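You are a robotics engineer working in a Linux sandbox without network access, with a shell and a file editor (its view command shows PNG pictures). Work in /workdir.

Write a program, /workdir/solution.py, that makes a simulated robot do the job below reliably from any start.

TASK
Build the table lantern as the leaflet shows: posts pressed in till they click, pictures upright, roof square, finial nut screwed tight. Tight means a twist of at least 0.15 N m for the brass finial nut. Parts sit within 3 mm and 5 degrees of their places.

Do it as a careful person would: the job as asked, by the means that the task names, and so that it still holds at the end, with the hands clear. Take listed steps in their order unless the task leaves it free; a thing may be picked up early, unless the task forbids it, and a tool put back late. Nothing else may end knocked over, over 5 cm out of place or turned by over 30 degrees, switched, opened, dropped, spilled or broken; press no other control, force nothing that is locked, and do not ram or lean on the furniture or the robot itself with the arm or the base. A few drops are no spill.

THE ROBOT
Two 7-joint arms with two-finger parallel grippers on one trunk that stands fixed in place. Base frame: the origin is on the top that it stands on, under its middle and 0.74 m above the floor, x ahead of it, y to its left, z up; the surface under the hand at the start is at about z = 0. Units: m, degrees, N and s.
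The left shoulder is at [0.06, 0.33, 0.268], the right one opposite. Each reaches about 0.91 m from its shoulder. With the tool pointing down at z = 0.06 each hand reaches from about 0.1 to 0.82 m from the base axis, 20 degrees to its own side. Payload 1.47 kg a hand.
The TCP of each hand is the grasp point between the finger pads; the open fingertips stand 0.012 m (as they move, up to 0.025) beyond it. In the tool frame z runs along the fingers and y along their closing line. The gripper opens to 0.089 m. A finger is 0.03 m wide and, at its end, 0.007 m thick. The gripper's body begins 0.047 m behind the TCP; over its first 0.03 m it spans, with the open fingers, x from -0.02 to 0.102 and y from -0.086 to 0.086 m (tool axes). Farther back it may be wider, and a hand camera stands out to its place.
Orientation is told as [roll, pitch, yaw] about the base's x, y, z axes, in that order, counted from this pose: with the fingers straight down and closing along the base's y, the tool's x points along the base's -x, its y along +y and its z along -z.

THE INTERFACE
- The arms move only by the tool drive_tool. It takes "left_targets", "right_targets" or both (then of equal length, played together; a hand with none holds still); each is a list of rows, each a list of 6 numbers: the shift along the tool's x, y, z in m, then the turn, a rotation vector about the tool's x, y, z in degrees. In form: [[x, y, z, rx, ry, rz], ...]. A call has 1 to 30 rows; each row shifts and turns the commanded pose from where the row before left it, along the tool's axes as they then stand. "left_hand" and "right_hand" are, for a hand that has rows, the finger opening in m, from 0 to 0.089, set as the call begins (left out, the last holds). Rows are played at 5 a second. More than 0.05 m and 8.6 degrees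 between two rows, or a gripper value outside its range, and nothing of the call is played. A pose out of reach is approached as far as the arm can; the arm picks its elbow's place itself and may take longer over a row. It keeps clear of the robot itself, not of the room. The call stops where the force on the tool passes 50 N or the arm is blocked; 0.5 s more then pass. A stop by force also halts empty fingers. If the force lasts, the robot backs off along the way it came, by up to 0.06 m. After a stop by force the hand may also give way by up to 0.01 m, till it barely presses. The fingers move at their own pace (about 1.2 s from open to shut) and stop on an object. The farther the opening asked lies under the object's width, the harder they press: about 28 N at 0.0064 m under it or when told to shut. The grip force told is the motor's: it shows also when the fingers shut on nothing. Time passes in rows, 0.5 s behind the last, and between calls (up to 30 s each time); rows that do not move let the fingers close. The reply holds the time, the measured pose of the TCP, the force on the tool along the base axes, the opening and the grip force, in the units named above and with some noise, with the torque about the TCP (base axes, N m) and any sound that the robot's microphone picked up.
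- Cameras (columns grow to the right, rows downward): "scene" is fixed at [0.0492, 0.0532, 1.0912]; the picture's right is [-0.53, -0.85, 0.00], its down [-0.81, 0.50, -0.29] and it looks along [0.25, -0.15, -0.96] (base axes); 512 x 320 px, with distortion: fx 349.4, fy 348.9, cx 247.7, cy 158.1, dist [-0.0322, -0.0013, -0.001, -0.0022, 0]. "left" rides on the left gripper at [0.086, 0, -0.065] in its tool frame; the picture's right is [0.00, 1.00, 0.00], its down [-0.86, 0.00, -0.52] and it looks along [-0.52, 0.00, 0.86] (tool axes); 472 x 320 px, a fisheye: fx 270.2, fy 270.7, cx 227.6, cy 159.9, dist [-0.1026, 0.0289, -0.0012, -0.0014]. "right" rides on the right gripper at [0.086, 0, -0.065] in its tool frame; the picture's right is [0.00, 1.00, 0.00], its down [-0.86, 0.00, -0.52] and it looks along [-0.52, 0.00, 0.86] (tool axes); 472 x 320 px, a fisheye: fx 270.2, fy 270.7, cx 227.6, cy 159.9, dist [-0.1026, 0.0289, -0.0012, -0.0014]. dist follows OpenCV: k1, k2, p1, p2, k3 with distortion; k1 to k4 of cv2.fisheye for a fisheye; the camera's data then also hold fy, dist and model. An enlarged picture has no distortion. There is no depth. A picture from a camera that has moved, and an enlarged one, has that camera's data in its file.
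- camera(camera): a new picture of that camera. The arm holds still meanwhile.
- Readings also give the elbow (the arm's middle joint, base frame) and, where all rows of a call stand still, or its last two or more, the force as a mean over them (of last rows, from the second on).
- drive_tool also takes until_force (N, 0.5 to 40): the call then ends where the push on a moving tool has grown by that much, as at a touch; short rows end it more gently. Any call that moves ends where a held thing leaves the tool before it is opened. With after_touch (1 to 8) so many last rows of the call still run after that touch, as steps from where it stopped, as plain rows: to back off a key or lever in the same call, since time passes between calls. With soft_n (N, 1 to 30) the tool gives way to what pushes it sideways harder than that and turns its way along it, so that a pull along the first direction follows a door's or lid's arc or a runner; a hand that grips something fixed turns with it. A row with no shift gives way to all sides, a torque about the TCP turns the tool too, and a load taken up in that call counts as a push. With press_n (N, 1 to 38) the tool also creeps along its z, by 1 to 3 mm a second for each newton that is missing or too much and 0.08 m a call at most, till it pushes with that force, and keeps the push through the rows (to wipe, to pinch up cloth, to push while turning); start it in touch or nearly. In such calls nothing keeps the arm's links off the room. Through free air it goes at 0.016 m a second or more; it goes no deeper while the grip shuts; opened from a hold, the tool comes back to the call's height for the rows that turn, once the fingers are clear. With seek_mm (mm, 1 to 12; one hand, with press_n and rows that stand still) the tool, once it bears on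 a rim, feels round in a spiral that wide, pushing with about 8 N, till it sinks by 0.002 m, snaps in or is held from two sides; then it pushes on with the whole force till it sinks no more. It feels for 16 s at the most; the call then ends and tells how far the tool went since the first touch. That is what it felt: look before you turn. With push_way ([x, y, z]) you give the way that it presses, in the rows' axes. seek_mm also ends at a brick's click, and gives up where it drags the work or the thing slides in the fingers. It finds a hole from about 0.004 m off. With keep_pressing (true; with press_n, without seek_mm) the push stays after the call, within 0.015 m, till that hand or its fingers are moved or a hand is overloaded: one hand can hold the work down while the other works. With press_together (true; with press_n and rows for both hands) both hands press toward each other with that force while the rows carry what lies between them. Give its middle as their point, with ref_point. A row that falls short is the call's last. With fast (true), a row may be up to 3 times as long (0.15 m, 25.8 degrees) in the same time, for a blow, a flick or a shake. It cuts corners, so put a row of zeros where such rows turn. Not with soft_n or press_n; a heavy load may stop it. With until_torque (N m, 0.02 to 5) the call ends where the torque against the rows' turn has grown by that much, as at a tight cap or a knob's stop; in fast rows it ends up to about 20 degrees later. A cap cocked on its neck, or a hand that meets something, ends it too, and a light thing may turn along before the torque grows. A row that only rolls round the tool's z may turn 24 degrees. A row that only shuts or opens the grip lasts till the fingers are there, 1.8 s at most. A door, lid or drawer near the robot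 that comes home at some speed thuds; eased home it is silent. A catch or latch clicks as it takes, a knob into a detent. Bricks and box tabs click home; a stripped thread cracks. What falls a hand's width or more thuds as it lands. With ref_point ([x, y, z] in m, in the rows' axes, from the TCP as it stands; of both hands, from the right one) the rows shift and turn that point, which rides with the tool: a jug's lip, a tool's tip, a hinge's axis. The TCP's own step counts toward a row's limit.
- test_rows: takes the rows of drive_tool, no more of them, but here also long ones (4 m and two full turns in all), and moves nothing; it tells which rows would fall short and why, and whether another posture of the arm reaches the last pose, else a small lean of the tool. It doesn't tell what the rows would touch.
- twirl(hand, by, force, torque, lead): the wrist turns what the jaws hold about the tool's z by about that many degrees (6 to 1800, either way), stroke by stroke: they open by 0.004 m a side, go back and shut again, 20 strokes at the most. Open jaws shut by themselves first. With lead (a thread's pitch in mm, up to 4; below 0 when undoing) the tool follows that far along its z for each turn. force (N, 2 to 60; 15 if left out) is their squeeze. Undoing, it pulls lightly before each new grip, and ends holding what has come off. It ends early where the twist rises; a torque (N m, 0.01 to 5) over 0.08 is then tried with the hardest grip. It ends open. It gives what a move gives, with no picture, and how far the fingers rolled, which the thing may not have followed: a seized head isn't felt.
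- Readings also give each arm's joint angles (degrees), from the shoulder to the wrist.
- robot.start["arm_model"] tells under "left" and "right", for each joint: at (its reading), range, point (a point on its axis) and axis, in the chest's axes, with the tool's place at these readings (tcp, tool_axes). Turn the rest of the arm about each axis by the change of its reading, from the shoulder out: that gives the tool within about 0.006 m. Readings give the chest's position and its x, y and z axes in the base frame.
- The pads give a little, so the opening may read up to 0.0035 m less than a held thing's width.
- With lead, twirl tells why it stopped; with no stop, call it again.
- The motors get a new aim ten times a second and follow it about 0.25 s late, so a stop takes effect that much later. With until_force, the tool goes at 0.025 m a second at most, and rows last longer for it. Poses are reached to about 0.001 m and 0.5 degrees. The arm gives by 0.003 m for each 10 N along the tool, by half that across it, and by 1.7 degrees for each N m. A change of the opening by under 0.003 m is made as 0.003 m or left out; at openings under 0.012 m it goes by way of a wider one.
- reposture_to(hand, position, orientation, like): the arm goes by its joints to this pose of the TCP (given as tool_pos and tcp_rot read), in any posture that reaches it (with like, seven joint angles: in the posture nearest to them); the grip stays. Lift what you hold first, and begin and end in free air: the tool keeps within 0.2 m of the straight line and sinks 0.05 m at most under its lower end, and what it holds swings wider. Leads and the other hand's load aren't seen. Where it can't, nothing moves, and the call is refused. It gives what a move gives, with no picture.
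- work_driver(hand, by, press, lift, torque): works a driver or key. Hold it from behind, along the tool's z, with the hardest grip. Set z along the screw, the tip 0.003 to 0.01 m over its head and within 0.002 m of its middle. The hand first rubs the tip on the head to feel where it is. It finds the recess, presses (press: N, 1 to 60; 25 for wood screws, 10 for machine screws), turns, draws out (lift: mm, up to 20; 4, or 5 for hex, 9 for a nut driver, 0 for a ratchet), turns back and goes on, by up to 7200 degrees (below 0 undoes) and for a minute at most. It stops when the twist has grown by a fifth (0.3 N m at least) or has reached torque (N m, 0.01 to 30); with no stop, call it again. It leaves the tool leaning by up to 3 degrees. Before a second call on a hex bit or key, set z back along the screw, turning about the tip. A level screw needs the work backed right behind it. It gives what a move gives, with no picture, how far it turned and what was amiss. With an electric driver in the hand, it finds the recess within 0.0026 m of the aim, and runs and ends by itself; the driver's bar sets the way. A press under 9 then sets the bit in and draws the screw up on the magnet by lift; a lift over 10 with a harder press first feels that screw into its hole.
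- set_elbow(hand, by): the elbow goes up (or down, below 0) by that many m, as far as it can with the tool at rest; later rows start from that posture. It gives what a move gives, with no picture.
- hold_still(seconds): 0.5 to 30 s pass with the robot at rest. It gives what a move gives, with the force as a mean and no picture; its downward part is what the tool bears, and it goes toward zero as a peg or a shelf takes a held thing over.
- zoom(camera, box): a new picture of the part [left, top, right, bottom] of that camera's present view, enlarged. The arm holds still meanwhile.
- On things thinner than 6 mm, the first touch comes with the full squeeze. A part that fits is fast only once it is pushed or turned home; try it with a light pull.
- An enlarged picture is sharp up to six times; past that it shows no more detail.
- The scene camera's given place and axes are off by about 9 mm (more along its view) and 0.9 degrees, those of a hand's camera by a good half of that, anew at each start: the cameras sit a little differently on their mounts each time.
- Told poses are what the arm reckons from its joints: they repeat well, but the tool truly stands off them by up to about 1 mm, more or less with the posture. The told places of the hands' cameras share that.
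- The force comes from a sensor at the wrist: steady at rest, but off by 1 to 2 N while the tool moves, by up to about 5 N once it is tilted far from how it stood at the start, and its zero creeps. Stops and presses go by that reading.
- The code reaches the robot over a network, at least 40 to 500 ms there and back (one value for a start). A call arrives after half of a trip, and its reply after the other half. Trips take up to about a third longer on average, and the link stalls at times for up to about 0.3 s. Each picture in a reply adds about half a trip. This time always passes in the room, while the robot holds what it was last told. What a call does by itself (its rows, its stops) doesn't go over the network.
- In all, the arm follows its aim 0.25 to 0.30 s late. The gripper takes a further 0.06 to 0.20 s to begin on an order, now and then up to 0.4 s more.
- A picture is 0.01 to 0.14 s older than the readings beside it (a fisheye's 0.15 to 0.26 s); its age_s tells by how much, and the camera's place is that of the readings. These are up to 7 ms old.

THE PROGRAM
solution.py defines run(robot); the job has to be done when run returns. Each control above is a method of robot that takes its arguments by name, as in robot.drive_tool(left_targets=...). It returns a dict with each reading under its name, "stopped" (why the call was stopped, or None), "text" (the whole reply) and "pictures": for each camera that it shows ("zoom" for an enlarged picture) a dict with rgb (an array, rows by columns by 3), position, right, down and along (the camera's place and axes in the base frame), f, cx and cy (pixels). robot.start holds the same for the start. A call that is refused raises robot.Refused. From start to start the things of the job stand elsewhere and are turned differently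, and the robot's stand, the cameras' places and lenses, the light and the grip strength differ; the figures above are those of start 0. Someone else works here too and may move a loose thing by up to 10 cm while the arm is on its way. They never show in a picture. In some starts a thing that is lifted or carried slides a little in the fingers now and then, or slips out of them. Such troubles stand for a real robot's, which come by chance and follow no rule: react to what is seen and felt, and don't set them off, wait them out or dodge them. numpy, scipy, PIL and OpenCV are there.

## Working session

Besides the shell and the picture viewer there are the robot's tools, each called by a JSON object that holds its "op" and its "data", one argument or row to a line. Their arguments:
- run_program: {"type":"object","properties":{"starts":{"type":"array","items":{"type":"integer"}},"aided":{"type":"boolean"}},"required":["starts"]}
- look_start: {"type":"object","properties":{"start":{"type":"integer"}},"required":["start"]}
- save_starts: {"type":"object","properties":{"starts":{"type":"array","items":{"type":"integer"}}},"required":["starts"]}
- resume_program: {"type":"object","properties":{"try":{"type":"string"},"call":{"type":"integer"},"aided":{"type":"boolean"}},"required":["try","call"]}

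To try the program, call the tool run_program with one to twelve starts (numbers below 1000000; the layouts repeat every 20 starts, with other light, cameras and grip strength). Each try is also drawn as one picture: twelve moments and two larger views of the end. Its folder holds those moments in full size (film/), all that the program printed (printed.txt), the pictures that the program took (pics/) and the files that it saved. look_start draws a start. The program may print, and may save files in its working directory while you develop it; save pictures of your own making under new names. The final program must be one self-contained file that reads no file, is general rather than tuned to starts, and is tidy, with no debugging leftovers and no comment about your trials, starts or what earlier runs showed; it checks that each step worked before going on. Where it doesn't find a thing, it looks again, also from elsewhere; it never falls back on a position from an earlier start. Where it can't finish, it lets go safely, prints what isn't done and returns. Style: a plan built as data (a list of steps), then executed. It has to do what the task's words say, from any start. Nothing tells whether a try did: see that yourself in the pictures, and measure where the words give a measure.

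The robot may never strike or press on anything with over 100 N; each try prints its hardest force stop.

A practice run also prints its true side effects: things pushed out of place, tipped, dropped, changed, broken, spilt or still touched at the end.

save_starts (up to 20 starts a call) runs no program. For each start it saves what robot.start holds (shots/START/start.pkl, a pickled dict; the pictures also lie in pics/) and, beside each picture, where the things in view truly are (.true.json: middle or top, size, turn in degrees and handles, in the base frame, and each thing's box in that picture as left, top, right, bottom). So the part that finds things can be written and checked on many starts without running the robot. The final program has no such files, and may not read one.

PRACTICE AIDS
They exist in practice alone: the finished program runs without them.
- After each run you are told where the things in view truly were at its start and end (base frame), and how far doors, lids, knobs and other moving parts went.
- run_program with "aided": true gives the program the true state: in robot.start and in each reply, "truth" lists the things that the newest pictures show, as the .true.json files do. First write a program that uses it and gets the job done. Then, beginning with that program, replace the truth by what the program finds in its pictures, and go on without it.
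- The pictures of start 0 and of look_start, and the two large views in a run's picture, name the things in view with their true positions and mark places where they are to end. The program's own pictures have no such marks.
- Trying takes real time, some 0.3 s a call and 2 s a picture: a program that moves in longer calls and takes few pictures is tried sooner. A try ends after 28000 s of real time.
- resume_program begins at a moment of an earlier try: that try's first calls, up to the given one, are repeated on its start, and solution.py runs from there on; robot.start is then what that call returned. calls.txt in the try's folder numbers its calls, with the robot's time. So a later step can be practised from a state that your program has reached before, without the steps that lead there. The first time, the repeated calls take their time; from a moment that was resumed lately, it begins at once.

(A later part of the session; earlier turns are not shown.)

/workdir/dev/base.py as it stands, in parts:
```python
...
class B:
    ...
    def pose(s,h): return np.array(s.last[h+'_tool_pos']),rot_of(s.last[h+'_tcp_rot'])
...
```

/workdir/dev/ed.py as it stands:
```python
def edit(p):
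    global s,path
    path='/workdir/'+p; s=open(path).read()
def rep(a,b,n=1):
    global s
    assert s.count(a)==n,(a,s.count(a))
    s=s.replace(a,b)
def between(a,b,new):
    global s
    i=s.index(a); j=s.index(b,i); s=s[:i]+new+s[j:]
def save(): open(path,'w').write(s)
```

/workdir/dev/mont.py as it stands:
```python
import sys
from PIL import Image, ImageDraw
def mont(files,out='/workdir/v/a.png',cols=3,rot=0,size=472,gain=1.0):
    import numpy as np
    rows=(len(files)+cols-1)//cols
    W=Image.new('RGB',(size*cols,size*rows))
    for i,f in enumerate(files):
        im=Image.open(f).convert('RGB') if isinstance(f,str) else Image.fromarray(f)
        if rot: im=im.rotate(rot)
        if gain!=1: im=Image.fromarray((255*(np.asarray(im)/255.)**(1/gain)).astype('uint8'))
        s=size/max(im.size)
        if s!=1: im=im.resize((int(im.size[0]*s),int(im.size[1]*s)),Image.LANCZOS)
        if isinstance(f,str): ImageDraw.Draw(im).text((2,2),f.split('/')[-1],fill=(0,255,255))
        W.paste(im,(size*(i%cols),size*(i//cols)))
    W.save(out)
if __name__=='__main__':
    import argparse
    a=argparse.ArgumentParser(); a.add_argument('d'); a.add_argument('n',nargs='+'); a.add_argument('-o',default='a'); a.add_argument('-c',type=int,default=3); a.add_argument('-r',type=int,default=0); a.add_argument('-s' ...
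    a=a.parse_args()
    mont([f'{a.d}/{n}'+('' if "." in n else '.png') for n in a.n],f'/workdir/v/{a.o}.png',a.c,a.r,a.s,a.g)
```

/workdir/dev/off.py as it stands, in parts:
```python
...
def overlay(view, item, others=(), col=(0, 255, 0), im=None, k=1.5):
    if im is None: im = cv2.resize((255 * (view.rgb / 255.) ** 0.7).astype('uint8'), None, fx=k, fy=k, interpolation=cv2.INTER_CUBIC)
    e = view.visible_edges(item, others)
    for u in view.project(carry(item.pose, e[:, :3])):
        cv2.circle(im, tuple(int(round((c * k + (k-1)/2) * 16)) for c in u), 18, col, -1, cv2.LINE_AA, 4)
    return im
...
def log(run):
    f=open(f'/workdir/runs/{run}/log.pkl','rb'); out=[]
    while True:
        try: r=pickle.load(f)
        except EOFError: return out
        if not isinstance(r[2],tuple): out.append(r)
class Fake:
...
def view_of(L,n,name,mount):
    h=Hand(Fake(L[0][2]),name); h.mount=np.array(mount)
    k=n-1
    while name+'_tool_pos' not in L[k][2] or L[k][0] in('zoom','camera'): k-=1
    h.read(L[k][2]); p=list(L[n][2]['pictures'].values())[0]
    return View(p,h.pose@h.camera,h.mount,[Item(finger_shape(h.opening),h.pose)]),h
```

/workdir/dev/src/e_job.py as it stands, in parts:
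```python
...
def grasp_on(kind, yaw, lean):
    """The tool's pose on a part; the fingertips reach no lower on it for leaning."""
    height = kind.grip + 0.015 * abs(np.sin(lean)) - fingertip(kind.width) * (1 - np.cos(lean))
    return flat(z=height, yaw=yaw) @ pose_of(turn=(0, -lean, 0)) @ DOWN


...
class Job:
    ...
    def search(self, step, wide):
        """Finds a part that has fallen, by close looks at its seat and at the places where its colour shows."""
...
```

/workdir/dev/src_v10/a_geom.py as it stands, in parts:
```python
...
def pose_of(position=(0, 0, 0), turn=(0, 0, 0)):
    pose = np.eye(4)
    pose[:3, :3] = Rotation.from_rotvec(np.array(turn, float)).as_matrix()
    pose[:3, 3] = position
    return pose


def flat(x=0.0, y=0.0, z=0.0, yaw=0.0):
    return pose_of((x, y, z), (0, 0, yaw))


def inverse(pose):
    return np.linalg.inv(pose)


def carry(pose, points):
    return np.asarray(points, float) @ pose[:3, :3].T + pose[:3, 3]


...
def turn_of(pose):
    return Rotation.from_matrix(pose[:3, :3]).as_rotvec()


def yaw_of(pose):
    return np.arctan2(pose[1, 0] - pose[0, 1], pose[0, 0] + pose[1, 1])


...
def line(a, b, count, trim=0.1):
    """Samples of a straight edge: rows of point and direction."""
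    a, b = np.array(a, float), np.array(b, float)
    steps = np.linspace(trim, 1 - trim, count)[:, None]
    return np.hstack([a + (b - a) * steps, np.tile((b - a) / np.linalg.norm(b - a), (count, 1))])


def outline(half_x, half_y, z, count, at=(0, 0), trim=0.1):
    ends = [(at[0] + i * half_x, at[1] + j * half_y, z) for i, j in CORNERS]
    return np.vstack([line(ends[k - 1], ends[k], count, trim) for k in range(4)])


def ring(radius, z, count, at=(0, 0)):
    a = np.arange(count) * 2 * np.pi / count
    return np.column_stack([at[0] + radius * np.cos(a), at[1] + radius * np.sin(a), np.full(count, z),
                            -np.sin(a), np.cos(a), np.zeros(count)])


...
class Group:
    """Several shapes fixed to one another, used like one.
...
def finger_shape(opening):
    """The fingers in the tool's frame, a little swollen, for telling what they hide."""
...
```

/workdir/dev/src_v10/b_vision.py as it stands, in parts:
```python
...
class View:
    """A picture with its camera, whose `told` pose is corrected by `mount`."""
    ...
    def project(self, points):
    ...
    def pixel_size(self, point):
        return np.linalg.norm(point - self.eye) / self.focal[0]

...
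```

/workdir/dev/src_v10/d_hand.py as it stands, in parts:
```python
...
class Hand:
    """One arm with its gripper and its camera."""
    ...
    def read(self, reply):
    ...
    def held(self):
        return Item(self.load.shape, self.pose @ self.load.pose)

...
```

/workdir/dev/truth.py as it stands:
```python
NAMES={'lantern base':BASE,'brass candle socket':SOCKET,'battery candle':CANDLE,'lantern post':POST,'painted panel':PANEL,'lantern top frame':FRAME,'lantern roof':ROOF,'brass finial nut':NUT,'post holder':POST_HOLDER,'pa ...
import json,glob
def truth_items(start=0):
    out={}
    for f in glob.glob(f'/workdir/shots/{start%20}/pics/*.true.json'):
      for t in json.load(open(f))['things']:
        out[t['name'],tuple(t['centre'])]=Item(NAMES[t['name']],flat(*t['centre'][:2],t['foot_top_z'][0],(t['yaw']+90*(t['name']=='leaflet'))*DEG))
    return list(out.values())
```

```bash
cd /workdir; cat dev/t29.py; cat > dev/t33.py <<'E'
import glob,re,sys,collections
import numpy as np
rows=[]
for pat in sys.argv[1:]:
  for f in sorted(glob.glob(f'/workdir/runs/{pat}/dev.txt')):
    t=open(f).read()
    if '=== REAL' in t: t=t[t.index('=== REAL'):]
    out=[]
    for blk in t.split('STEP ')[1:]:
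        if not blk.startswith('post'): continue
        m=re.search(r'in hand moved \[\s*(\S+)\s+(\S+)\s+(\S+?)\s*\]',blk)
        if not m: continue
        n=len(re.findall(r'until_force=4 ',blk)); h=re.search(r'chose (\w)',blk).group(1)
        x,y,z=map(float,m.groups()); out.append(f'{h}({x:4.1f},{y:4.1f},{z:4.1f}){"" if n==1 else "!"+str(n)}'); rows.append((x,y,z,n))
    print(f.split('/')[-2],*out)
r=np.array(rows); print(r.mean(0),r.std(0))
E
python3 dev/t33.py '029_*' '032_*' '033_*' '036_*' '038_*' '039_*' '040_*' '042_*'
```

```text
"""benchmark of check_load against truth"""
exec(open('/workdir/dev/off.py').read())
D=pickle.load(open('/workdir/dev/inhand2.pkl','rb'))
class H:
    def __init__(s,o,kind,load=None):
        s.o=o; s.pose=o['pose']; s.opening=o['opening']; s.load=Item(kind.shape,o['load'] if load is None else load)
    holds=Hand.holds; held=Hand.held
    def look(s,*a): return View(s.o['pic'],s.o['told'],s.o['mount'],[Item(finger_shape(s.opening),s.pose)])
def kind_of(o): return next(s for s in PLAN if s.name==o['step']).kind
def true_z(o,kind): 
    c=o['truth']; return c['centre'][2]-c['size'][2]/2*np.cos(c['tilt']*DEG)
if __name__=='__main__' and len(sys.argv)>1:
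    _f=fit; LOG=[]
    def fit(*a,**k):
        r=_f(*a,**k); LOG.append(f'{r.score:.2f}/{r.count}'); return r
    errs={}
    for i,o in enumerate(D):
        kind=kind_of(o)
        if kind.name not in sys.argv[1].split(',') or o['truth'] is None: continue
        h=H(o,kind); z0=h.held().pose[2,3]; LOG.clear(); old=h.load.pose
        try: Job.check_load(None,h,kind)
        except Trouble as t: LOG.append(str(t))
        tz=true_z(o,kind); e=(h.held().pose[2,3]-tz)*1e3; slide=(z0-tz)*1e3; errs.setdefault(kind.name,[]).append(e)
        turn=np.linalg.norm(turn_of(h.load.pose@inverse(old)))/DEG
        if abs(e)>2.5 or abs(slide)>12 or turn>1.5 or len(LOG)>int(os.environ.get('N',1)):
            print(i,o['run'],o['n'],o['step'],'' if o['first'] else 'again',f'slide {slide:.1f} err {e:.1f} turn {turn:.1f} tilt {lean_of(h.held().pose)/DEG:.1f} true {o["truth"]["tilt"]}',*LOG)
    for k,e in errs.items(): print(k,len(e),np.round(np.percentile(e,[0,5,50,95,100]),1))
029_start61 r(-0.2,-0.2,-0.7) r( 0.6,-0.2,-0.7) r( 0.4,-0.2,-0.8) l(-0.2,-0.3, 0.7)
029_start62 l( 0.1,-0.2,-0.8) l( 0.5,-0.2,-0.6) l( 0.2,-0.2,-0.6) l( 0.8,-0.2,-0.6)
029_start63 l( 0.8,-0.3,-0.2) l(-0.3,-0.3,-0.3) l( 1.2,-0.4,-0.7) l( 0.4,-0.4,-1.1)
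029_start65 r( 0.9,-0.1,-0.1) r( 0.1,-0.1,-0.3) r( 0.1, 0.0,-0.1) r( 0.7,-0.1,-0.1)
029_start66 l( 1.4,-0.5,-0.7) l( 0.6,-0.6,-0.8) l( 3.1,-0.6,-0.2)!13 l( 1.5,-0.6,-0.6)!4
029_start67 l( 0.1,-0.3,-0.3) l( 0.9,-0.4,-0.7) l( 1.0,-0.4,-0.1) l( 0.5,-0.3,-0.9)
029_start69 r(-0.2,-0.8, 1.3) r(-1.0,-0.8,-0.1) r( 0.2,-0.8,-0.1) l(-0.8,-0.0,-0.0)
029_start95 r(-0.2,-0.2,13.0) r(-1.2,-0.3, 1.2) r(-0.7,-0.2,14.5) l(-0.6,-0.6,-0.5)
032_start50 r(-0.1,-0.5,-0.8) r( 0.5,-0.4,-0.4) r(-0.0,-0.5,-0.7) r( 0.4,-0.5,-0.1)
032_start51 r(-0.6,-0.5,-0.7) l( 0.3,-0.5,-0.1) l(-0.4,-0.6,-0.2) l( 1.7,-0.7,-0.7)!16
032_start74 l(-0.8, 0.1, 1.2) l(-0.7, 0.1, 1.2) l(-0.3, 0.1,-0.2) l(-1.1, 0.0,12.9)
032_start80 r(-0.3,-0.4,-0.1) r( 1.3,-0.4,-0.1) l( 0.1,-0.6, 2.5) l(-0.3,-0.7,-0.2)
032_start84 r( 0.6,-0.0,-0.1) r(-1.1,-0.1,-0.2) l(-0.3,-0.3,-0.2) r( 0.4,-0.0, 1.8)
032_start88 r( 1.5,-0.1,-0.7) r( 0.2,-0.1,-0.7) r( 0.3, 0.0,-0.8) r( 0.9,-0.1,-0.7)
032_start92 r( 0.4,-0.3,-0.6) r( 0.3,-0.2,-0.9) r( 0.6,-0.2,-0.2)!3 r( 0.2,-0.3,-0.0)
032_start93 l(-0.3,-0.7,-0.1) l(-0.3,-0.8,-0.7) l( 0.0,-0.7,-0.1) l( 0.5,-0.7,-0.2)
033_start200 l(-1.8,-0.6, 2.0) l(-1.5,-0.5, 1.1) l(-1.9,-0.5, 1.4) l(-1.9,-0.5, 1.4)
033_start202 l( 0.5,-0.2,-0.9) l( 0.0,-0.2,-1.3) l( 0.3,-0.3,-0.8) l( 0.8,-0.3,-0.6)
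033_start205 l(-1.2,-0.0, 1.2) l(-1.9,-0.0, 0.6) r( 0.8,-0.1,-0.7) r( 0.5,-0.1,-0.7)
033_start209 r(-0.8,-0.6,-0.1) r(-1.0,-0.7,-0.0) r( 1.0,-0.6, 2.7) l( 0.6,-0.1,-0.2)
033_start216 l(-0.1,-0.3,-0.7) l(-0.0,-0.3,-0.8) r(-0.5,-0.7,-0.0) l( 0.8,-0.3,-0.9)
033_start217 r(-0.3,-0.7,-0.6) r(-0.6,-0.7,-0.0) r(-0.6,-0.7,-0.1) r( 0.2,-0.4,-0.3)
033_start218 r(-0.4,-0.1,-0.1) r( 0.8,-0.0,-0.2) l(-0.3,-0.5,-0.7) l( 0.8,-0.5,-0.0)
033_start219 r(-0.1,-0.8,-0.2) r(-0.3,-0.8,-0.1) r( 0.1,-0.7, 0.6) l( 0.2,-0.6,-0.8)
036_start260 r( 1.0,-0.4,-0.7) r( 0.2,-0.3,-0.6) l( 0.7,-0.3, 0.1) l(-0.6,-0.4, 1.8)
036_start261 r(-1.0,-0.3, 1.6) r(-0.1,-0.3, 0.0) r( 0.6,-0.3,23.7) l(-0.1,-0.3,-0.2)
036_start263 l( 0.4,-0.7,-0.6) l(-2.3,-0.7,-0.4)!7 l( 0.4,-0.7,-0.5) l( 0.8,-0.7,-0.5)
036_start268 r(-0.6,-0.7,-0.6) r(-0.1,-0.7,-0.4) r( 0.6,-0.4,-0.4) r( 0.9,-0.5, 1.5)
036_start269 r(-0.1,-0.4,-0.2) r(-0.6,-0.3, 0.2) r( 0.4,-0.2, 0.1) l(-0.2,-0.3,-0.1)
036_start272 r( 0.3,-0.3,-0.8) r( 0.5,-0.4,-0.5) r( 0.9,-0.3, 1.0) r( 0.3,-0.4,-0.6)
036_start275 r(-1.1,-0.1, 0.4) r(-1.1, 0.0, 0.2) r(-0.7,-0.1, 0.8) l( 0.1,-0.5,-0.8)
036_start277 r(-1.0,-0.5,-0.2) r(-0.4,-0.5,-0.4) r( 0.4,-0.4, 0.1) r(-0.2,-0.4, 2.3)
038_start282 l(-0.2,-0.3,-0.4) l(-0.2,-0.2,30.9) l(-1.4,-0.3,12.6) l( 0.6,-0.3,-0.4)
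038_start284 r( 0.4,-0.5,-0.5) r( 0.1,-0.4,-0.6) r( 0.6,-0.5,-0.4) r( 0.1,-0.4,-0.5)
038_start285 l(-0.8,-0.3,-0.7) l(-0.8,-0.5,-0.2) r(-0.4,-0.4, 0.1) r(-0.4,-0.4, 0.0)
038_start286 l( 0.5,-0.5,-0.4) l(-0.0,-0.5,-0.4) l(-0.3,-0.5, 4.1) l( 0.2,-0.6,-0.5)
038_start287 r(-0.2,-0.2, 0.3) r(-0.8,-0.2, 0.2) l(-0.0,-0.3,-0.5) l(-0.4,-0.3,-0.4)
038_start290 r(-0.4,-0.2,-0.4) r(-0.1,-0.1,-0.5) r( 0.5,-0.1,-0.8) r( 0.3,-0.1,-0.6)
038_start291 r(-0.7,-0.7,-0.6) l(-0.4,-0.5, 0.2) l(-0.1,-0.6, 0.4) l( 0.2,-0.6, 0.1)
038_start293 l( 0.2,-0.7,-0.6) l(-0.7,-0.8,-0.6) l(-0.6,-0.8,-0.6) l(-0.1,-0.7,-0.6)
039_start300 r( 0.5,-0.4,-0.3) r( 0.2,-0.3,-0.3) r( 0.2,-0.4,-0.7) r(-0.0,-0.2, 0.1)
039_start301 l( 0.4,-0.8,-0.7) l( 1.2,-0.7,15.3) l( 0.4,-0.8,-0.6) l(20.5,-0.8,-2.1)
039_start302 l(-0.4,-0.8,-1.4) l(-0.3,-0.7,-1.0) l( 0.5,-0.8, 1.0) l( 0.4,-0.7,-0.6)
039_start303 l( 0.2, 0.1,-0.4) l( 0.8, 0.1, 0.8) l( 0.2, 0.1,-0.5) l( 0.6, 0.1,19.7)
040_start304 r(-0.3,-0.4,-0.5) r( 0.4,-0.5,-0.7) r( 0.6,-0.6,-0.5) r( 0.7,-0.6,-0.6)
040_start305 r(-1.1,-0.5, 1.0) l( 0.9,-0.3, 0.8) l(-0.3,-0.3, 1.8) l( 0.7,-0.3,-0.6)
040_start306 l(-0.2,-0.2, 1.8) l(-0.3,-0.3,-0.5) l( 1.0,-0.3,-0.6) l( 1.3,-0.3,-0.5)
040_start307 l( 0.3,-0.4,-0.6) l( 0.3,-0.4,-0.3) l( 0.3,-0.4, 0.2) l(-0.5,-0.4, 2.3)
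040_start308 r(-0.1,-0.3,-1.3)!3 r(-0.0,-0.3,-0.7) l(-0.8,-0.0,16.9)!4 l(-0.3,-0.1, 1.9)
040_start309 r(-0.2,-0.4,-0.4) r(-0.9,-0.5, 0.0) r(-0.3,-0.5, 0.1) r(-0.0,-0.5,-0.3)
040_start310 r( 0.0,-0.7, 0.1) r(-0.6,-0.8,-0.1) r(19.0,-0.0,-1.5) l( 0.5,-0.1,-0.0)
040_start311 r( 0.1,-0.2,-0.1) r(-0.6,-0.2, 0.1) l( 0.2,-0.7,-0.5) l(-0.3,-0.6,-0.7)
042_start1006 l(-0.7,-0.6,-0.6) l( 1.0,-0.4,-0.6) l( 0.1,-0.7,-0.6) l(-0.3,-0.5,-0.7)
[ 0.20990566 -0.38867925  0.62311321  1.20283019] [2.0351269  0.23863636 3.87641438 1.41133936]
```

```bash
cd /workdir; cat dev/inhand.py; ls -la dev/inhand2.pkl; df -h /workdir | tail -1; du -sh runs
```

```text
"""cases of in-hand pictures and close looks from logged runs"""
exec(open('/workdir/dev/off.py').read())
import re
def cases(pats):
    for pat in pats:
      for d in sorted(glob.glob(f'/workdir/runs/{pat}')):
        run=d.split('/')[-1]; L=log(run); t=open(d+'/dev.txt').read()
        st=pickle.load(open(sorted(glob.glob(d+'/states/s*.pkl'),key=os.path.getmtime)[-1],'rb')); mounts=dict(zip(('right','left'),(h['mount'] for h in st['hands'])))
        for blk in t.split('STEP ')[1:]:
            name=blk.split('\n')[0]; step=next(s for s in PLAN if s.name==name); lines=blk.split('\n')
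            k=next((i for i,l in enumerate(lines) if 'in hand moved' in l),None)
            if k is None: continue
            n=int(lines[k-1].split()[1]); h=L[n][1]['camera']; view,hand=view_of(L,n,h,mounts[h])
            yaw=float(re.search(r'yaw (\S+)\]',lines[k-1])[1])
            zs=[float(re.search(r'p=\[.*?,.*?,(.*?)\]',lines[i-1])[1]) for i,l in enumerate(lines) if 'touch [' in l]
            if step.kind.shape is POST: zs=zs[:-1]
            yield run,step,view,hand,(zs[-1]-(step.seat[2,3]+step.kind.grip)*1e3 if zs else None),lines[k].strip(),n,L
-rw-r--r-- 1 agent agent 372948933 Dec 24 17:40 dev/inhand2.pkl
/dev/vda        252G   14G   69G  17% /
12G	runs
```

```bash
cd /workdir; cat dev/t28.py
```

```text
"""collect in-hand looks with the load as it was believed before, and the true slide"""
exec(open('/workdir/dev/off.py').read())
import re; exec(open('/workdir/dev/truth.py').read())
TN={v:k for k,v in NAMES.items()}
num=lambda s: np.array(s.split(),float)
def pose_from(x,y,z,lean,yaw): return flat(float(x)*1e-3,float(y)*1e-3,float(z)*1e-3,float(yaw)*DEG)@pose_of(turn=(*(num(lean)*DEG),0))
FIT=r'fit (\d+) (\w+) \[(\S+) (\S+) (\S+) \| \[([^\]]*)\] yaw (\S+)\] d=\[([^\]]*)\] \[([^\]]*)\] score (\S+)'
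out=[]
for d in sorted(glob.glob('/workdir/runs/0[23]*_*')):
    run=d.split('/')[-1]
    if run[:3] not in ('027','028','029','032','033','035'): continue
    t=open(d+'/dev.txt').read(); L=log(run); mounts={}
    for m in re.finditer(r'CAL (\w+) \[([^\]]*)\] \[([^\]]*)\]',t): mounts[m[1]]=np.r_[num(m[2])*1e-3,num(m[3])*DEG]
    for blk in t.split('STEP ')[1:]:
        name=blk.split('\n')[0]; step=next(s for s in PLAN if s.name==name); kind=step.kind; lines=blk.split('\n'); place=None; first=True; tool=None
        for i,l in enumerate(lines):
            m=re.search(FIT,l)
            if m and globals().get(m[2]) is kind.shape and 'in hand moved' not in ''.join(lines[i+1:i+4]) and i+3<len(lines) and '_hand=0.0 ' in ''.join(lines[i+1:i+6]):
                place=pose_from(*m.groups()[2:7]); first=True
                g=next(x for x in lines[i+1:i+6] if '_hand=0.0 ' in x); k=int(g.split()[0][1:]); hn='left' if 'left_hand' in g else 'right'
                hh=Hand(Fake(L[0][2]),hn); hh.read(L[k][2]); tool=hh.pose
            if 'in hand moved' in l and place is not None:
                n=int(lines[i-1].split()[1]); j=i-1
                while lines[j-1].startswith(f'    fit {n} '): j-=1
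                m=re.search(FIT,lines[j]); h=L[n][1]['camera']; view,hand=view_of(L,n,h,mounts[h])
                R=pose_of(turn=num(m[9])*DEG); piv=np.array([0,0,kind.grip]); R[:3,3]=num(m[8])*1e-3+piv-R[:3,:3]@piv
                body=pose_from(*m.groups()[2:7])@inverse(R)
                yaw=yaw_of(inverse(place)@tool@DOWN)
                held=body@flat(z=0.008)@flat(yaw=-(round(yaw/kind.period)*kind.period))
                c=[x for x in L[n][2].get('truth',[]) if x['name']==TN[kind.shape] and np.hypot(*(x['centre'][:2]-hand.pose[:2,3]))<.04]
                c=max(c,key=lambda x:x['centre'][2]) if c else None
                out.append(dict(run=run,n=n,step=name,first=first,pic=list(L[n][2]['pictures'].values())[0],told=view.told,mount=mounts[h],hand=h,opening=hand.opening,pose=hand.pose,
                                load=inverse(hand.pose)@held,truth=c,old=l.strip(),start=None)); first=False
pickle.dump(out,open('/workdir/dev/inhand2.pkl','wb')); print(len(out))
from collections import Counter
print(Counter(o['step'][:4] for o in out), sum(o['truth'] is None for o in out))
```

```bash
cd /workdir; cat > dev/t34.py <<'E'
"""collect in-hand + lantern looks (first look of each step) with the nominal load"""
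exec(open('/workdir/dev/off.py').read())
import re; exec(open('/workdir/dev/truth.py').read())
TN={v:k for k,v in NAMES.items()}
num=lambda s: np.array(s.split(),float)
def pose_from(x,y,z,lean,yaw): return flat(float(x)*1e-3,float(y)*1e-3,float(z)*1e-3,float(yaw)*DEG)@pose_of(turn=(*(num(lean)*DEG),0))
FIT=r'fit (\d+) (\S+) \[(\S+) (\S+) (\S+) \| \[([^\]]*)\] yaw (\S+)\] d=\[([^\]]*)\] \[([^\]]*)\] score (\S+)'
for d in sorted(glob.glob('/workdir/runs/0[234]*_*')):
    run=d.split('/')[-1]
    if run[:3] not in sys.argv[1:]: continue
    t=open(d+'/dev.txt').read(); L=log(run); mounts={}; out=[]
    if '=== REAL' in t: t=t[t.index('=== REAL'):]
    for m in re.finditer(r'CAL (\w+) \[([^\]]*)\] \[([^\]]*)\]',t): mounts[m[1]]=np.r_[num(m[2])*1e-3,num(m[3])*DEG]
    for blk in t.split('STEP ')[1:]:
        name=blk.split('\n')[0]; k=[s.name for s in PLAN].index(name); step=PLAN[k]; kind=step.kind; lines=blk.split('\n'); place=None
        for i,l in enumerate(lines):
            if l.startswith('    chose'): chosen=pose_from(*re.search(r'\[(\S+) (\S+) (\S+) \| \[([^\]]*)\] yaw (\S+)\]',l).groups())@DOWN
            m=re.search(FIT,l)
            if m and globals().get(m[2]) is kind.shape and '_hand=0.0 ' in ''.join(lines[i+1:i+6]):
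                place=pose_from(*m.groups()[2:7])
                g=next(x for x in lines[i+1:i+6] if '_hand=0.0 ' in x); c=int(g.split()[0][1:]); hn='left' if 'left_hand' in g else 'right'
                hh=Hand(Fake(L[0][2]),hn); hh.read(L[c][2]); tool=hh.pose
                grasp=min((grasp_on(kind,y,le*DEG) for le in LEANS for y in np.arange(0,359*DEG,kind.period)),key=lambda g:np.linalg.norm(turn_of(inverse(place@g)@tool)))
                x,_,z=carry(inverse(tool)@place,grasp[:3,3]); load=pose_of((x,0,z))@inverse(grasp)
            if 'in hand moved' in l and place is not None:
                n=int(lines[i-1].split()[1]); h=L[n][1]['camera']; view,hand=view_of(L,n,h,mounts[h]); m=re.search(FIT,lines[i+1])
                if not m: break
                st=pickle.load(open(f'{d}/states/s{k}.pkl','rb'))
                c=[x for x in L[n][2].get('truth',[]) if x['name']==TN[kind.shape] and np.hypot(*(x['centre'][:2]-hand.pose[:2,3]))<.04]
                c=max(c,key=lambda x:x['centre'][2]) if c else None
                out.append(dict(run=run,n=n,step=name,pics=[list(L[j][2]['pictures'].values())[0] for j in (n,n+1)],told=view.told,mount=mounts[h],hand=h,opening=hand.opening,pose=hand.pose,
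                                load=load,truth=c,old=l.strip(),base=pose_from(*m.groups()[2:7]),built=st['built'],taps=blk.count('until_force=4 '))); break
    os.makedirs('/workdir/dev/ih',exist_ok=True); pickle.dump(out,open(f'/workdir/dev/ih/{run}.pkl','wb'))
E
time python3 dev/t34.py 029 032 033 036 038 039 040 042; du -sh dev/ih; rm dev/inhand2.pkl
```

```text
874M	dev/ih
real	0m18.624s
user	0m14.651s
sys	0m3.107s
```

```bash
cd /workdir; cat > dev/t35.py <<'E'
"""benchmark of the in-hand fit; args: kind prefix, run glob"""
exec(open('/workdir/dev/off.py').read())
def cases(kind,pat='*'):
    for f in sorted(glob.glob(f'/workdir/dev/ih/{pat}.pkl')):
        for o in pickle.load(open(f,'rb')):
            if o['step'].startswith(kind): yield o
def views_of(o): return [View(p,o['told'],o['mount'],[Item(finger_shape(o['opening']),o['pose'])]) for p in o['pics']]
def kind_of(o): return next(s for s in PLAN if s.name==o['step']).kind
if __name__=='__main__':
    want=[('029_start66','post 3'),('029_start66','post 4'),('032_start51','post 4'),('036_start263','post 2'),('040_start308','post 1'),('040_start308','post 3'),('042_start1006','post 2'),('042_start1006','post 3')]
    ims=[]
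    for run,st in want:
        o=next(cases(st,run)); V=views_of(o); it=Item(POST,o['pose']@o['load'])
        for v in V:
            v.in_front=[]; k=6 if v is V[0] else 2.5
            im=overlay(v,it,k=k); c=(v.project(carry(it.pose,[(0,0,10*MM)]))[0]*k).astype(int); h=int(0.024/v.pixel_size(it.pose[:3,3])*k)
            im=np.pad(im,((h,h),(h,h),(0,0)))[c[1]:c[1]+2*h,c[0]:c[0]+2*h]; ims.append(im)
    mont(ims,cols=4,size=360)
E
python3 dev/t35.py
```

```text
Traceback (most recent call last):
  File "/workdir/dev/t35.py", line 18, in <module>
    mont(ims,cols=4,size=360)
    ~~~~^^^^^^^^^^^^^^^^^^^^^
  File "/workdir/dev/mont.py", line 12, in mont
    if s!=1: im=im.resize((int(im.size[0]*s),int(im.size[1]*s)),Image.LANCZOS)
                ~~~~~~~~~^^^^^^^^^^^^^^^^^^^^^^^^^^^^^^^^^^^^^^^^^^^^^^^^^^^^^
ValueError: height and width must be > 0
```

View /workdir/v/a.png

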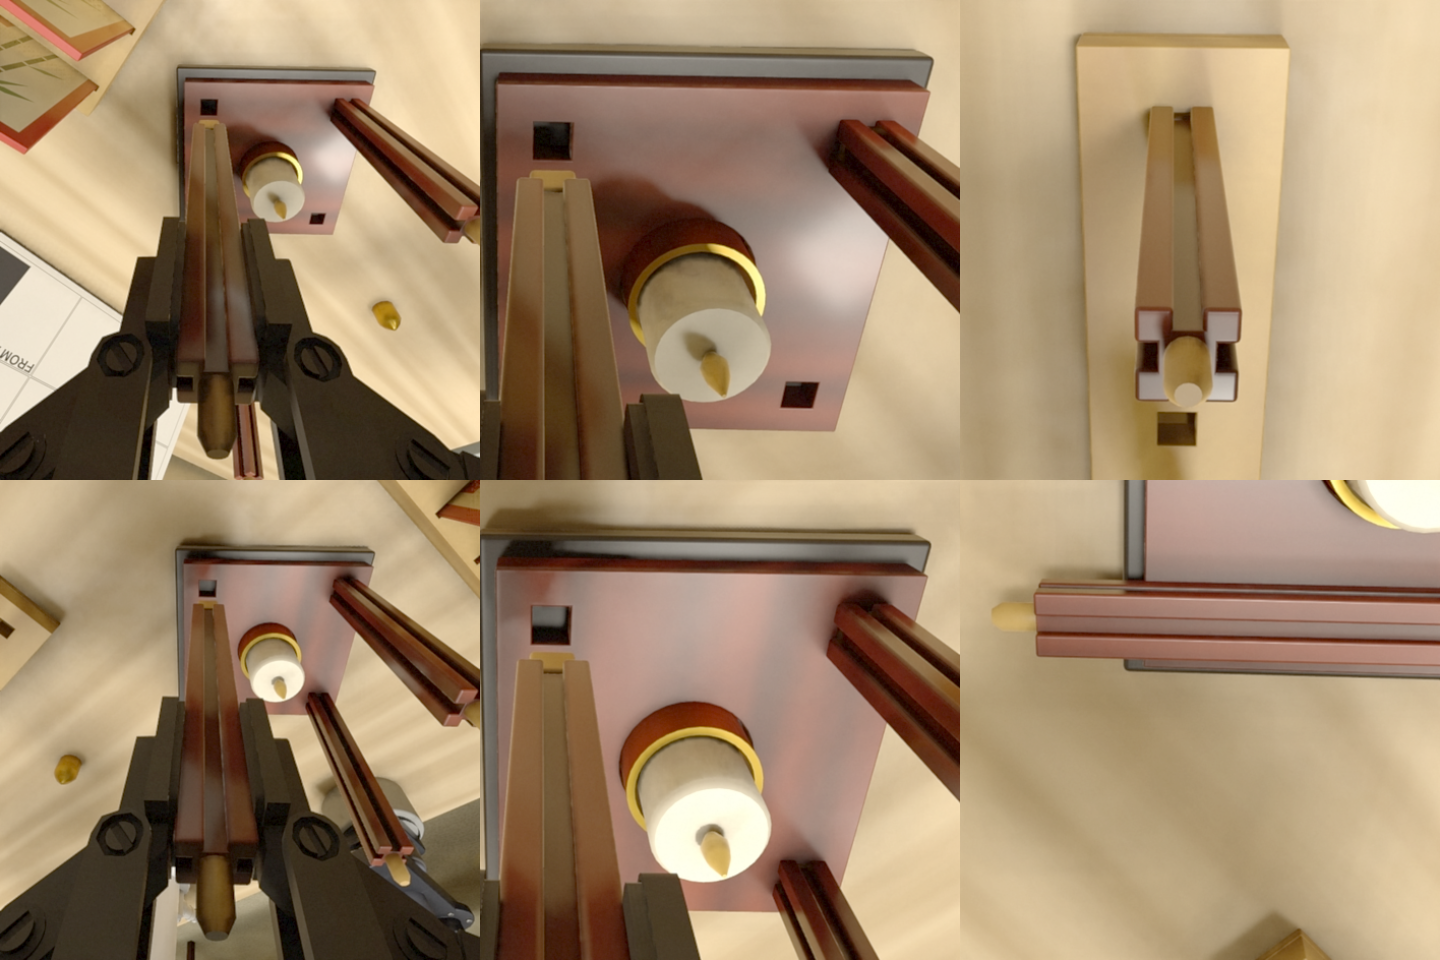

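```bash
cd /workdir; python3 - <<'E'
exec(open('dev/ed.py').read())
edit('dev/t35.py')
rep("im=np.pad(im,((h,h),(h,h),(0,0)))[c[1]:c[1]+2*h,c[0]:c[0]+2*h]; ims.append(im)","ims.append(cv2.warpAffine(im,np.float32([[1,0,h-c[0]],[0,1,h-c[1]]]),(2*h,2*h))); print(run,st,v.size,v.focal,c/k)")
save()
E
python3 dev/t35.py
```

```text
029_start66 post 3 [472 472] [347.1 347.1] [223.83333333 129.33333333]
029_start66 post 3 [472 472] [731.3 731.3] [402.4 188. ]
029_start66 post 4 [472 472] [345.3 345.3] [222.66666667 129.16666667]
029_start66 post 4 [472 472] [728.4 728.4] [ 75.2 190.8]
032_start51 post 4 [472 472] [361.3 361.3] [222.5        129.33333333]
032_start51 post 4 [472 472] [719.8 719.8] [402.  191.2]
036_start263 post 2 [472 472] [349.3 349.3] [236.66666667 131.        ]
036_start263 post 2 [472 472] [597.7 597.7] [399.2 408.8]
040_start308 post 1 [472 472] [449.3 449.3] [235. 115.]
040_start308 post 1 [472 472] [929.5 929.5] [ 87.6 687.2]
040_start308 post 3 [472 472] [352.8 352.8] [233.66666667 127.66666667]
040_start308 post 3 [472 472] [606.3 606.3] [403.2 410.8]
042_start1006 post 2 [472 472] [329.4 329.4] [207.83333333 133.        ]
042_start1006 post 2 [472 472] [743.8 743.8] [ 74.  204.8]
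042_start1006 post 3 [472 472] [329.4 329.4] [207.83333333 133.5       ]
042_start1006 post 3 [472 472] [745. 745.] [ 74. 204.]
```

View /workdir/v/a.png

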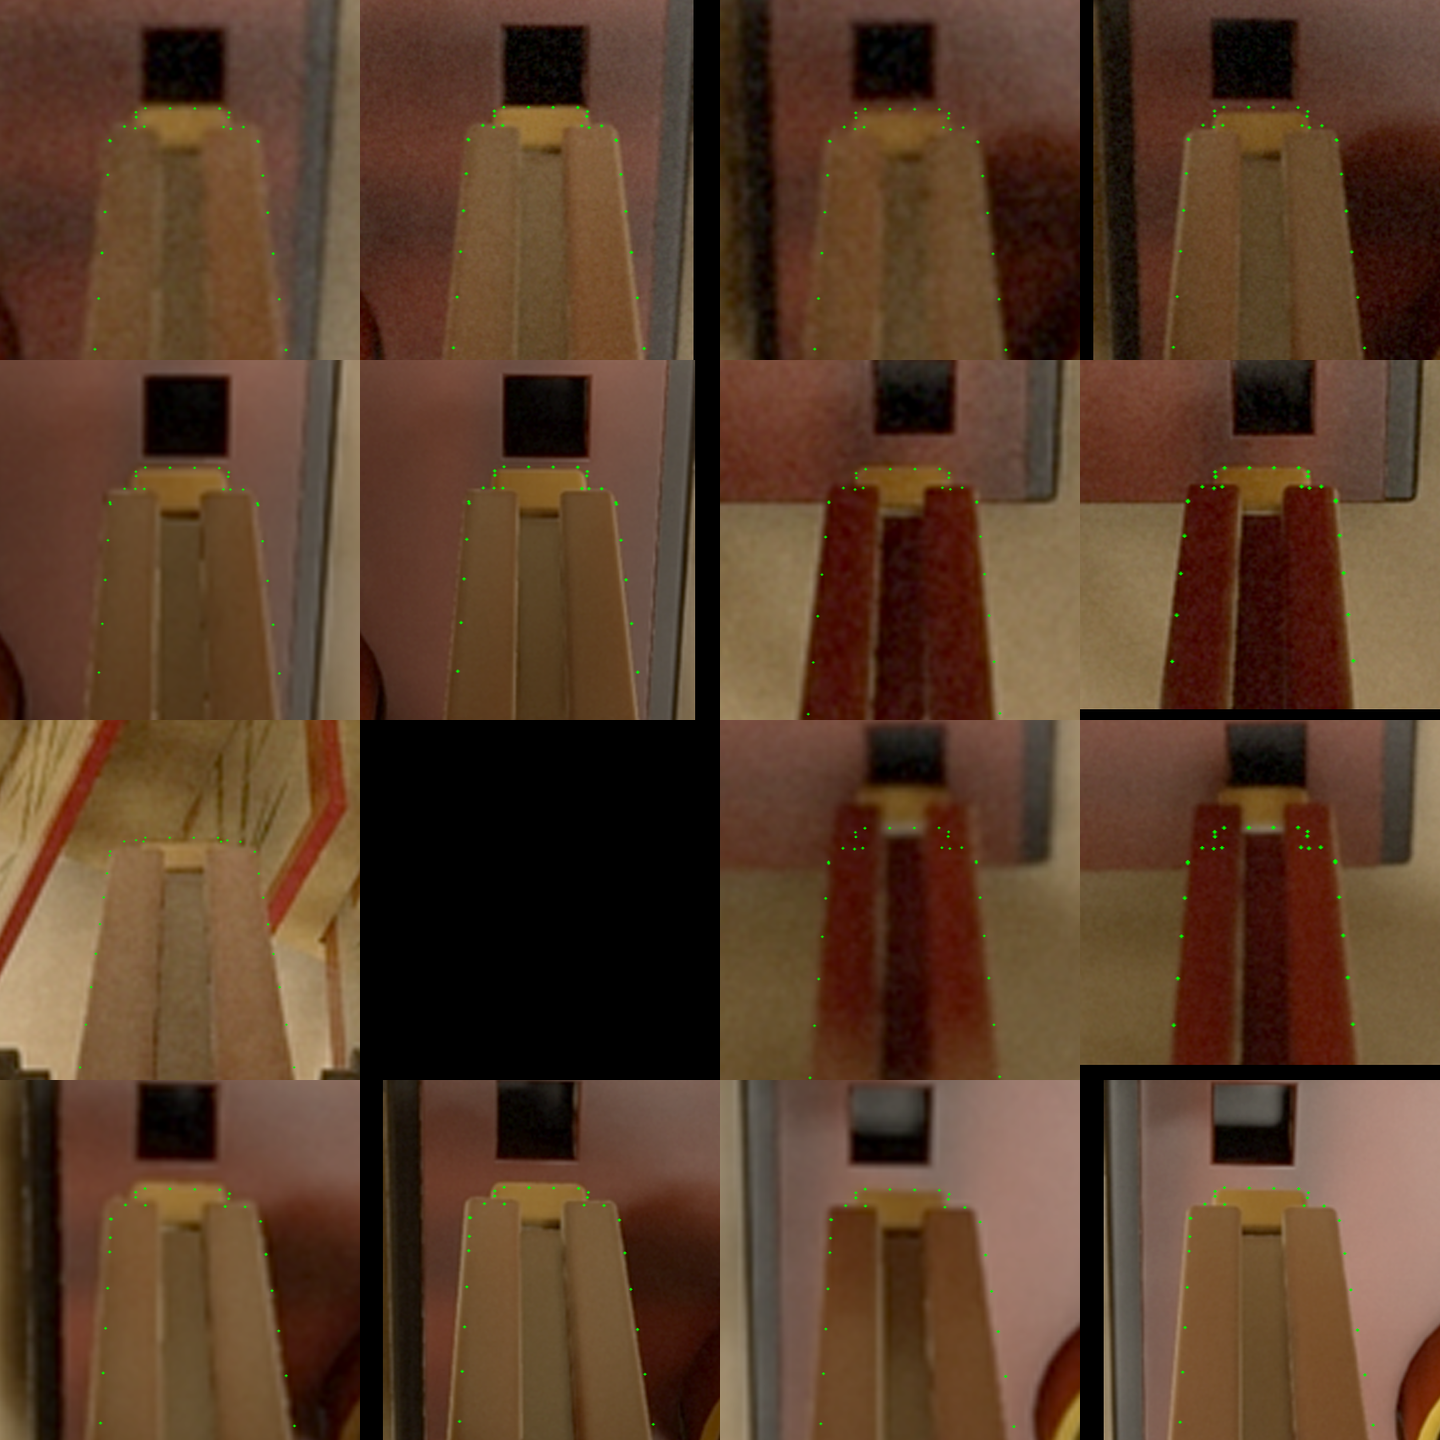

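```bash
cd /workdir; cat > dev/t36.py <<'E'
exec(open('/workdir/dev/t35.py').read().split("if __name__")[0])
import collections
def edges2(n=10,m=5,core=5):
    edges = [ring(2.2, 167, 10), ring(4, 163, 12), outline(6, 6, 0, n), outline(5,5,14,core,trim=.3)]
    for i, j in CORNERS:
        edges.append(outline(3.2, 3.2, 153.7, 3, at=(5.8 * i, 5.8 * j), trim=0.25))
        edges.append(line((8.8 * i, 8.8 * j, 14), (8.8 * i, 8.8 * j, 154), 14, 0.03))
        edges.append(line((6 * i, 6 * j, 0), (6 * i, 6 * j, 14), 3))
        edges.append(line((3 * i, 9 * j, 14), (9 * i, 9 * j, 14), m, 0.2))
        edges.append(line((9 * i, 3 * j, 14), (9 * i, 9 * j, 14), m, 0.2))
    return np.vstack(edges)*[MM,MM,MM,1,1,1]
E0=POST.edges
def load_fit(o,views,kind):
    load=o['load']; held=o['pose']@load
    for v in views: v.in_front=[]
    grasp=inverse(load); yaw=yaw_of(grasp@DOWN); play=max(0.01,kind.play+kind.grip-load[2,3])
    body=Item(Group([Item(kind.shape,flat(yaw=-yaw))]),held@flat(z=0.003-play/2,yaw=yaw))
    spans={X:0.4*MM,Y:1.5*MM,Z:0.003+play/2,PITCH:2*DEG}; frame=body.pose@flat(z=kind.grip)
    found=fit(views,body,spans,(),frame)
    if found.score<.65:
        other=fit(views,body,{**spans,X:5*MM,PITCH:8*DEG},(),frame); found=other if other.score>found.score+.12 else found
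    seen=inverse(o['pose'])@found.pose@flat(yaw=-yaw)
    return np.r_[(seen-load)[:3,3]*1e3,turn_of(seen@inverse(load))[1]/DEG,found.score]
if __name__=='__main__':
    R=collections.defaultdict(list)
    for o in cases('post',sys.argv[1]):
        V=views_of(o); res=[]
        for E,vs in ((E0,V[:1]),(edges2(),V[:1]),(edges2(),V)):
            POST.edges=E; res.append(load_fit(o,vs,KINDS['post']))
        R[o['run'],o['hand']].append((o['step'],o['taps'],np.array(res)))
    pickle.dump(dict(R),open('/workdir/dev/t36.pkl','wb'))
    dev=[]
    for k,v in R.items():
        A=np.array([a for _,_,a in v]); ok=np.abs(A[:,2,0])<8; A=A[ok]
        if len(A)>1: dev+=list((A-A.mean(0))*np.sqrt(len(A)/(len(A)-1)))
    print('scatter',np.round(np.std(dev,0),2)); A=np.array([a for v in R.values() for _,_,a in v]); A=A[np.abs(A[:,2,0])<8]
    print('mean',np.round(A.mean(0),2)); print('sd',np.round(A.std(0),2))
    for k,v in R.items():
        for st,t,a in v:
            if t>1 or np.abs(a[:,0]).max()>1.6: print(k,st,t,*[np.round(x,1) for x in a])
E
time python3 dev/t36.py '*'
```

```text
scatter [[0.52 0.12 3.69 0.28 0.06]
 [0.57 0.12 3.68 0.3  0.06]
 [0.55 0.2  3.72 0.28 0.06]]
mean [[ 0.02 -0.77  0.65  0.07  0.79]
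 [ 0.03 -0.75  0.62  0.06  0.8 ]
 [-0.03 -0.53  0.54 -0.01  0.81]]
sd [[0.66 0.47 3.89 0.3  0.07]
 [0.68 0.46 3.88 0.32 0.07]
 [0.66 0.36 3.92 0.31 0.07]]
('029_start63', 'left') post 4 1 [ 0.5 -0.9 -1.1  0.1  0.8] [ 2.5 -0.8 -0.6  1.3  0.8] [ 0.3 -0.7 -1.1  0.   0.9]
('029_start66', 'left') post 3 13 [ 0.8 -1.2 -0.5  0.5  0.8] [ 0.7 -1.2 -0.5  0.4  0.7] [ 0.5 -0.8 -0.6  0.4  0.8]
('029_start66', 'left') post 4 4 [ 1.8 -1.2 -0.4  1.1  0.7] [ 1.4 -1.1 -0.5  0.9  0.8] [ 1.3 -0.6 -0.6  0.8  0.7]
('029_start67', 'left') post 4 1 [ 0.4 -0.8 -0.5  0.3  0.9] [ 2.3 -0.8 -0.6  1.1  0.8] [ 0.5 -0.4 -0.8  0.1  0.8]
('032_start50', 'right') post 2 1 [ 0.5 -0.7 -0.6  0.2  0.8] [ 1.9 -0.7 -0.4  0.8  0.8] [ 0.4 -0.6 -0.6  0.1  0.8]
('032_start51', 'left') post 4 16 [ 0.3 -1.3 -0.6  0.1  0.7] [ 0.2 -1.3 -0.5  0.1  0.7] [-0.  -0.9 -0.5  0.1  0.7]
('032_start92', 'right') post 3 3 [ 0.7 -0.5 -0.3  0.4  0.8] [-0.  -0.5 -0.4  0.   0.9] [-0.1 -0.6 -0.5 -0.   0.8]
('033_start200', 'left') post 1 1 [-1.9 -1.1  2.1  0.7  0.8] [-1.6 -0.8  0.8 -0.7  0.6] [-1.6 -0.4  0.7 -0.7  0.8]
('033_start200', 'left') post 3 1 [-2.1 -1.   2.4  0.4  0.8] [-1.7 -0.6  1.1 -0.7  0.7] [-1.8 -0.6  1.1 -0.7  0.8]
('033_start200', 'left') post 4 1 [-1.8 -0.9  1.1 -0.7  0.7] [-1.8 -0.9  1.  -0.7  0.6] [-1.9 -0.4  0.6 -0.9  0.7]
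('033_start202', 'left') post 1 1 [ 1.8 -0.2 -1.2  0.6  0.6] [ 0.6 -0.3 -1.3  0.1  0.6] [ 1.  -0.7 -0.8  0.7  0.7]
('033_start205', 'left') post 2 1 [-1.8 -0.1  0.5 -0.7  0.7] [-1.8 -0.1  0.5 -0.8  0.8] [-1.7 -0.4  0.4 -0.7  0.7]
('036_start263', 'left') post 2 7 [ 0.4 -1.5 -0.4  0.   0.6] [ 0.4 -1.5 -0.4  0.   0.6] [ 0.  -0.4  0.3 -0.   0.7]
('039_start301', 'left') post 4 1 [20.5 -1.6 -2.1 10.2  0.9] [20.6 -1.6 -2.1 10.2  0.8] [20.5 -0.9 -2.2 10.   0.8]
('039_start302', 'left') post 4 1 [ 0.4 -1.4 -0.7  0.4  0.7] [ 0.3 -1.4 -0.7  0.3  0.7] [ 2.7 -0.5 -6.4  1.2  0.8]
('040_start308', 'right') post 1 3 [-0.3 -0.6 -0.9 -0.1  0.7] [-0.2 -0.6 -0.9 -0.1  0.7] [-0.2 -0.6 -0.9 -0.1  0.7]
('040_start308', 'left') post 3 4 [-0.8 -0.1 16.7 -0.4  0.9] [-0.8 -0.1 16.7 -0.5  0.9] [-0.9 -0.1 16.8 -0.4  0.9]
('040_start310', 'left') post 3 1 [19.1 -0.1 -1.4  9.9  0.9] [19.2 -0.4 -2.1  9.   0.8] [19.2 -0.3 -1.9  9.2  0.9]
real	3m8.318s
user	3m3.355s
sys	0m4.967s
```

```bash
cd /workdir; cat > dev/t37.py <<'E'
exec(open('/workdir/dev/t35.py').read().split("if __name__")[0])
out=[]
for i,o in enumerate(cases('post','03[68]*')):
    if i%3: continue
    a,b=views_of(o); s=a.focal[0]/b.focal[0]
    M=np.float32([[s,0,a.centre[0]-s*b.centre[0]],[0,s,a.centre[1]-s*b.centre[1]]])
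    ga=cv2.warpAffine(a.tone.mean(2),M,tuple(b.size),flags=cv2.INTER_CUBIC|cv2.WARP_INVERSE_MAP); gb=cv2.GaussianBlur(b.tone.mean(2),(0,0),1.2)
    m=cv2.warpAffine(np.ones(a.size[::-1],'uint8'),M,tuple(b.size),flags=cv2.INTER_NEAREST|cv2.WARP_INVERSE_MAP); m=cv2.erode(m,np.ones((15,15)))
    try: _,W=cv2.findTransformECC(gb,ga,np.eye(2,3,dtype='float32'),cv2.MOTION_AFFINE,(3,60,1e-6),m,3)
    except cv2.error: continue
    c=W@[236,236,1]-236; out.append((*(c*s/(1-s)),s,W[0,0],W[1,1])); print(o['run'],o['hand'],np.round(c*s,2),np.round(out[-1],4))
print(np.median(out,0))
E
python3 dev/t37.py
```

```text
036_start260 right [-0.22 -0.33] [-0.5125 -0.7672  0.5761  1.0012  1.0002]
036_start260 left [-0.2  -0.27] [-0.3838 -0.5051  0.4686  0.9994  1.0008]
036_start261 right [-0.17 -0.14] [-0.3258 -0.2765  0.481   0.9991  1.0007]
036_start263 left [-0.05 -0.11] [-0.1165 -0.2705  0.5844  1.      0.9981]
036_start268 right [-0.2  -0.09] [-0.3696 -0.1645  0.4614  1.      1.0008]
036_start268 right [-0.24 -0.14] [-0.4589 -0.2557  0.4666  1.0014  1.0018]
036_start269 right [-0.03  0.13] [-0.0512  0.2388  0.4548  1.0005  1.0016]
036_start272 right [0.06 0.12] [0.1046 0.2135 0.4492 1.0014 1.001 ]
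036_start275 right [-0.08 -0.12] [-0.1536 -0.23    0.4725  1.0003  0.9994]
036_start275 left [-0.06  0.02] [-0.1046  0.0281  0.4407  1.0003  1.0001]
036_start277 right [0.  0.1] [0.0022 0.1873 0.4557 1.0015 1.0007]
038_start282 left [-0.02 -0.11] [-0.0386 -0.2012  0.4644  1.0013  0.9999]
038_start284 right [-0.12 -0.09] [-0.2246 -0.1741  0.4719  1.0011  1.0009]
038_start284 right [-0.37 -0.15] [-0.4909 -0.1985  0.2559  1.0001  1.    ]
038_start285 right [-0.09 -0.09] [-0.1734 -0.1799  0.4801  1.0003  1.0002]
038_start286 left [ 0.28 -0.24] [ 0.6531 -0.5694  0.5756  0.9986  0.9977]
038_start287 right [-0.42  0.  ] [-1.0442  0.005   0.6022  1.0008  0.9996]
038_start287 left [-0.25 -0.1 ] [-0.454  -0.1838  0.4533  1.0003  0.9998]
038_start290 right [-0.37  0.14] [-0.9489  0.3625  0.605   1.0017  0.9968]
038_start291 left [-0.54  0.35] [-1.3578  0.8737  0.5988  1.0009  0.9971]
038_start293 left [-0.33  0.11] [-0.6324  0.2062  0.4706  0.9999  1.    ]
038_start293 left [-0.39  0.12] [-0.73    0.2337  0.4706  1.0011  1.0008]
[-0.34771908 -0.17698557  0.47061856  1.00039381  1.00014573]
```

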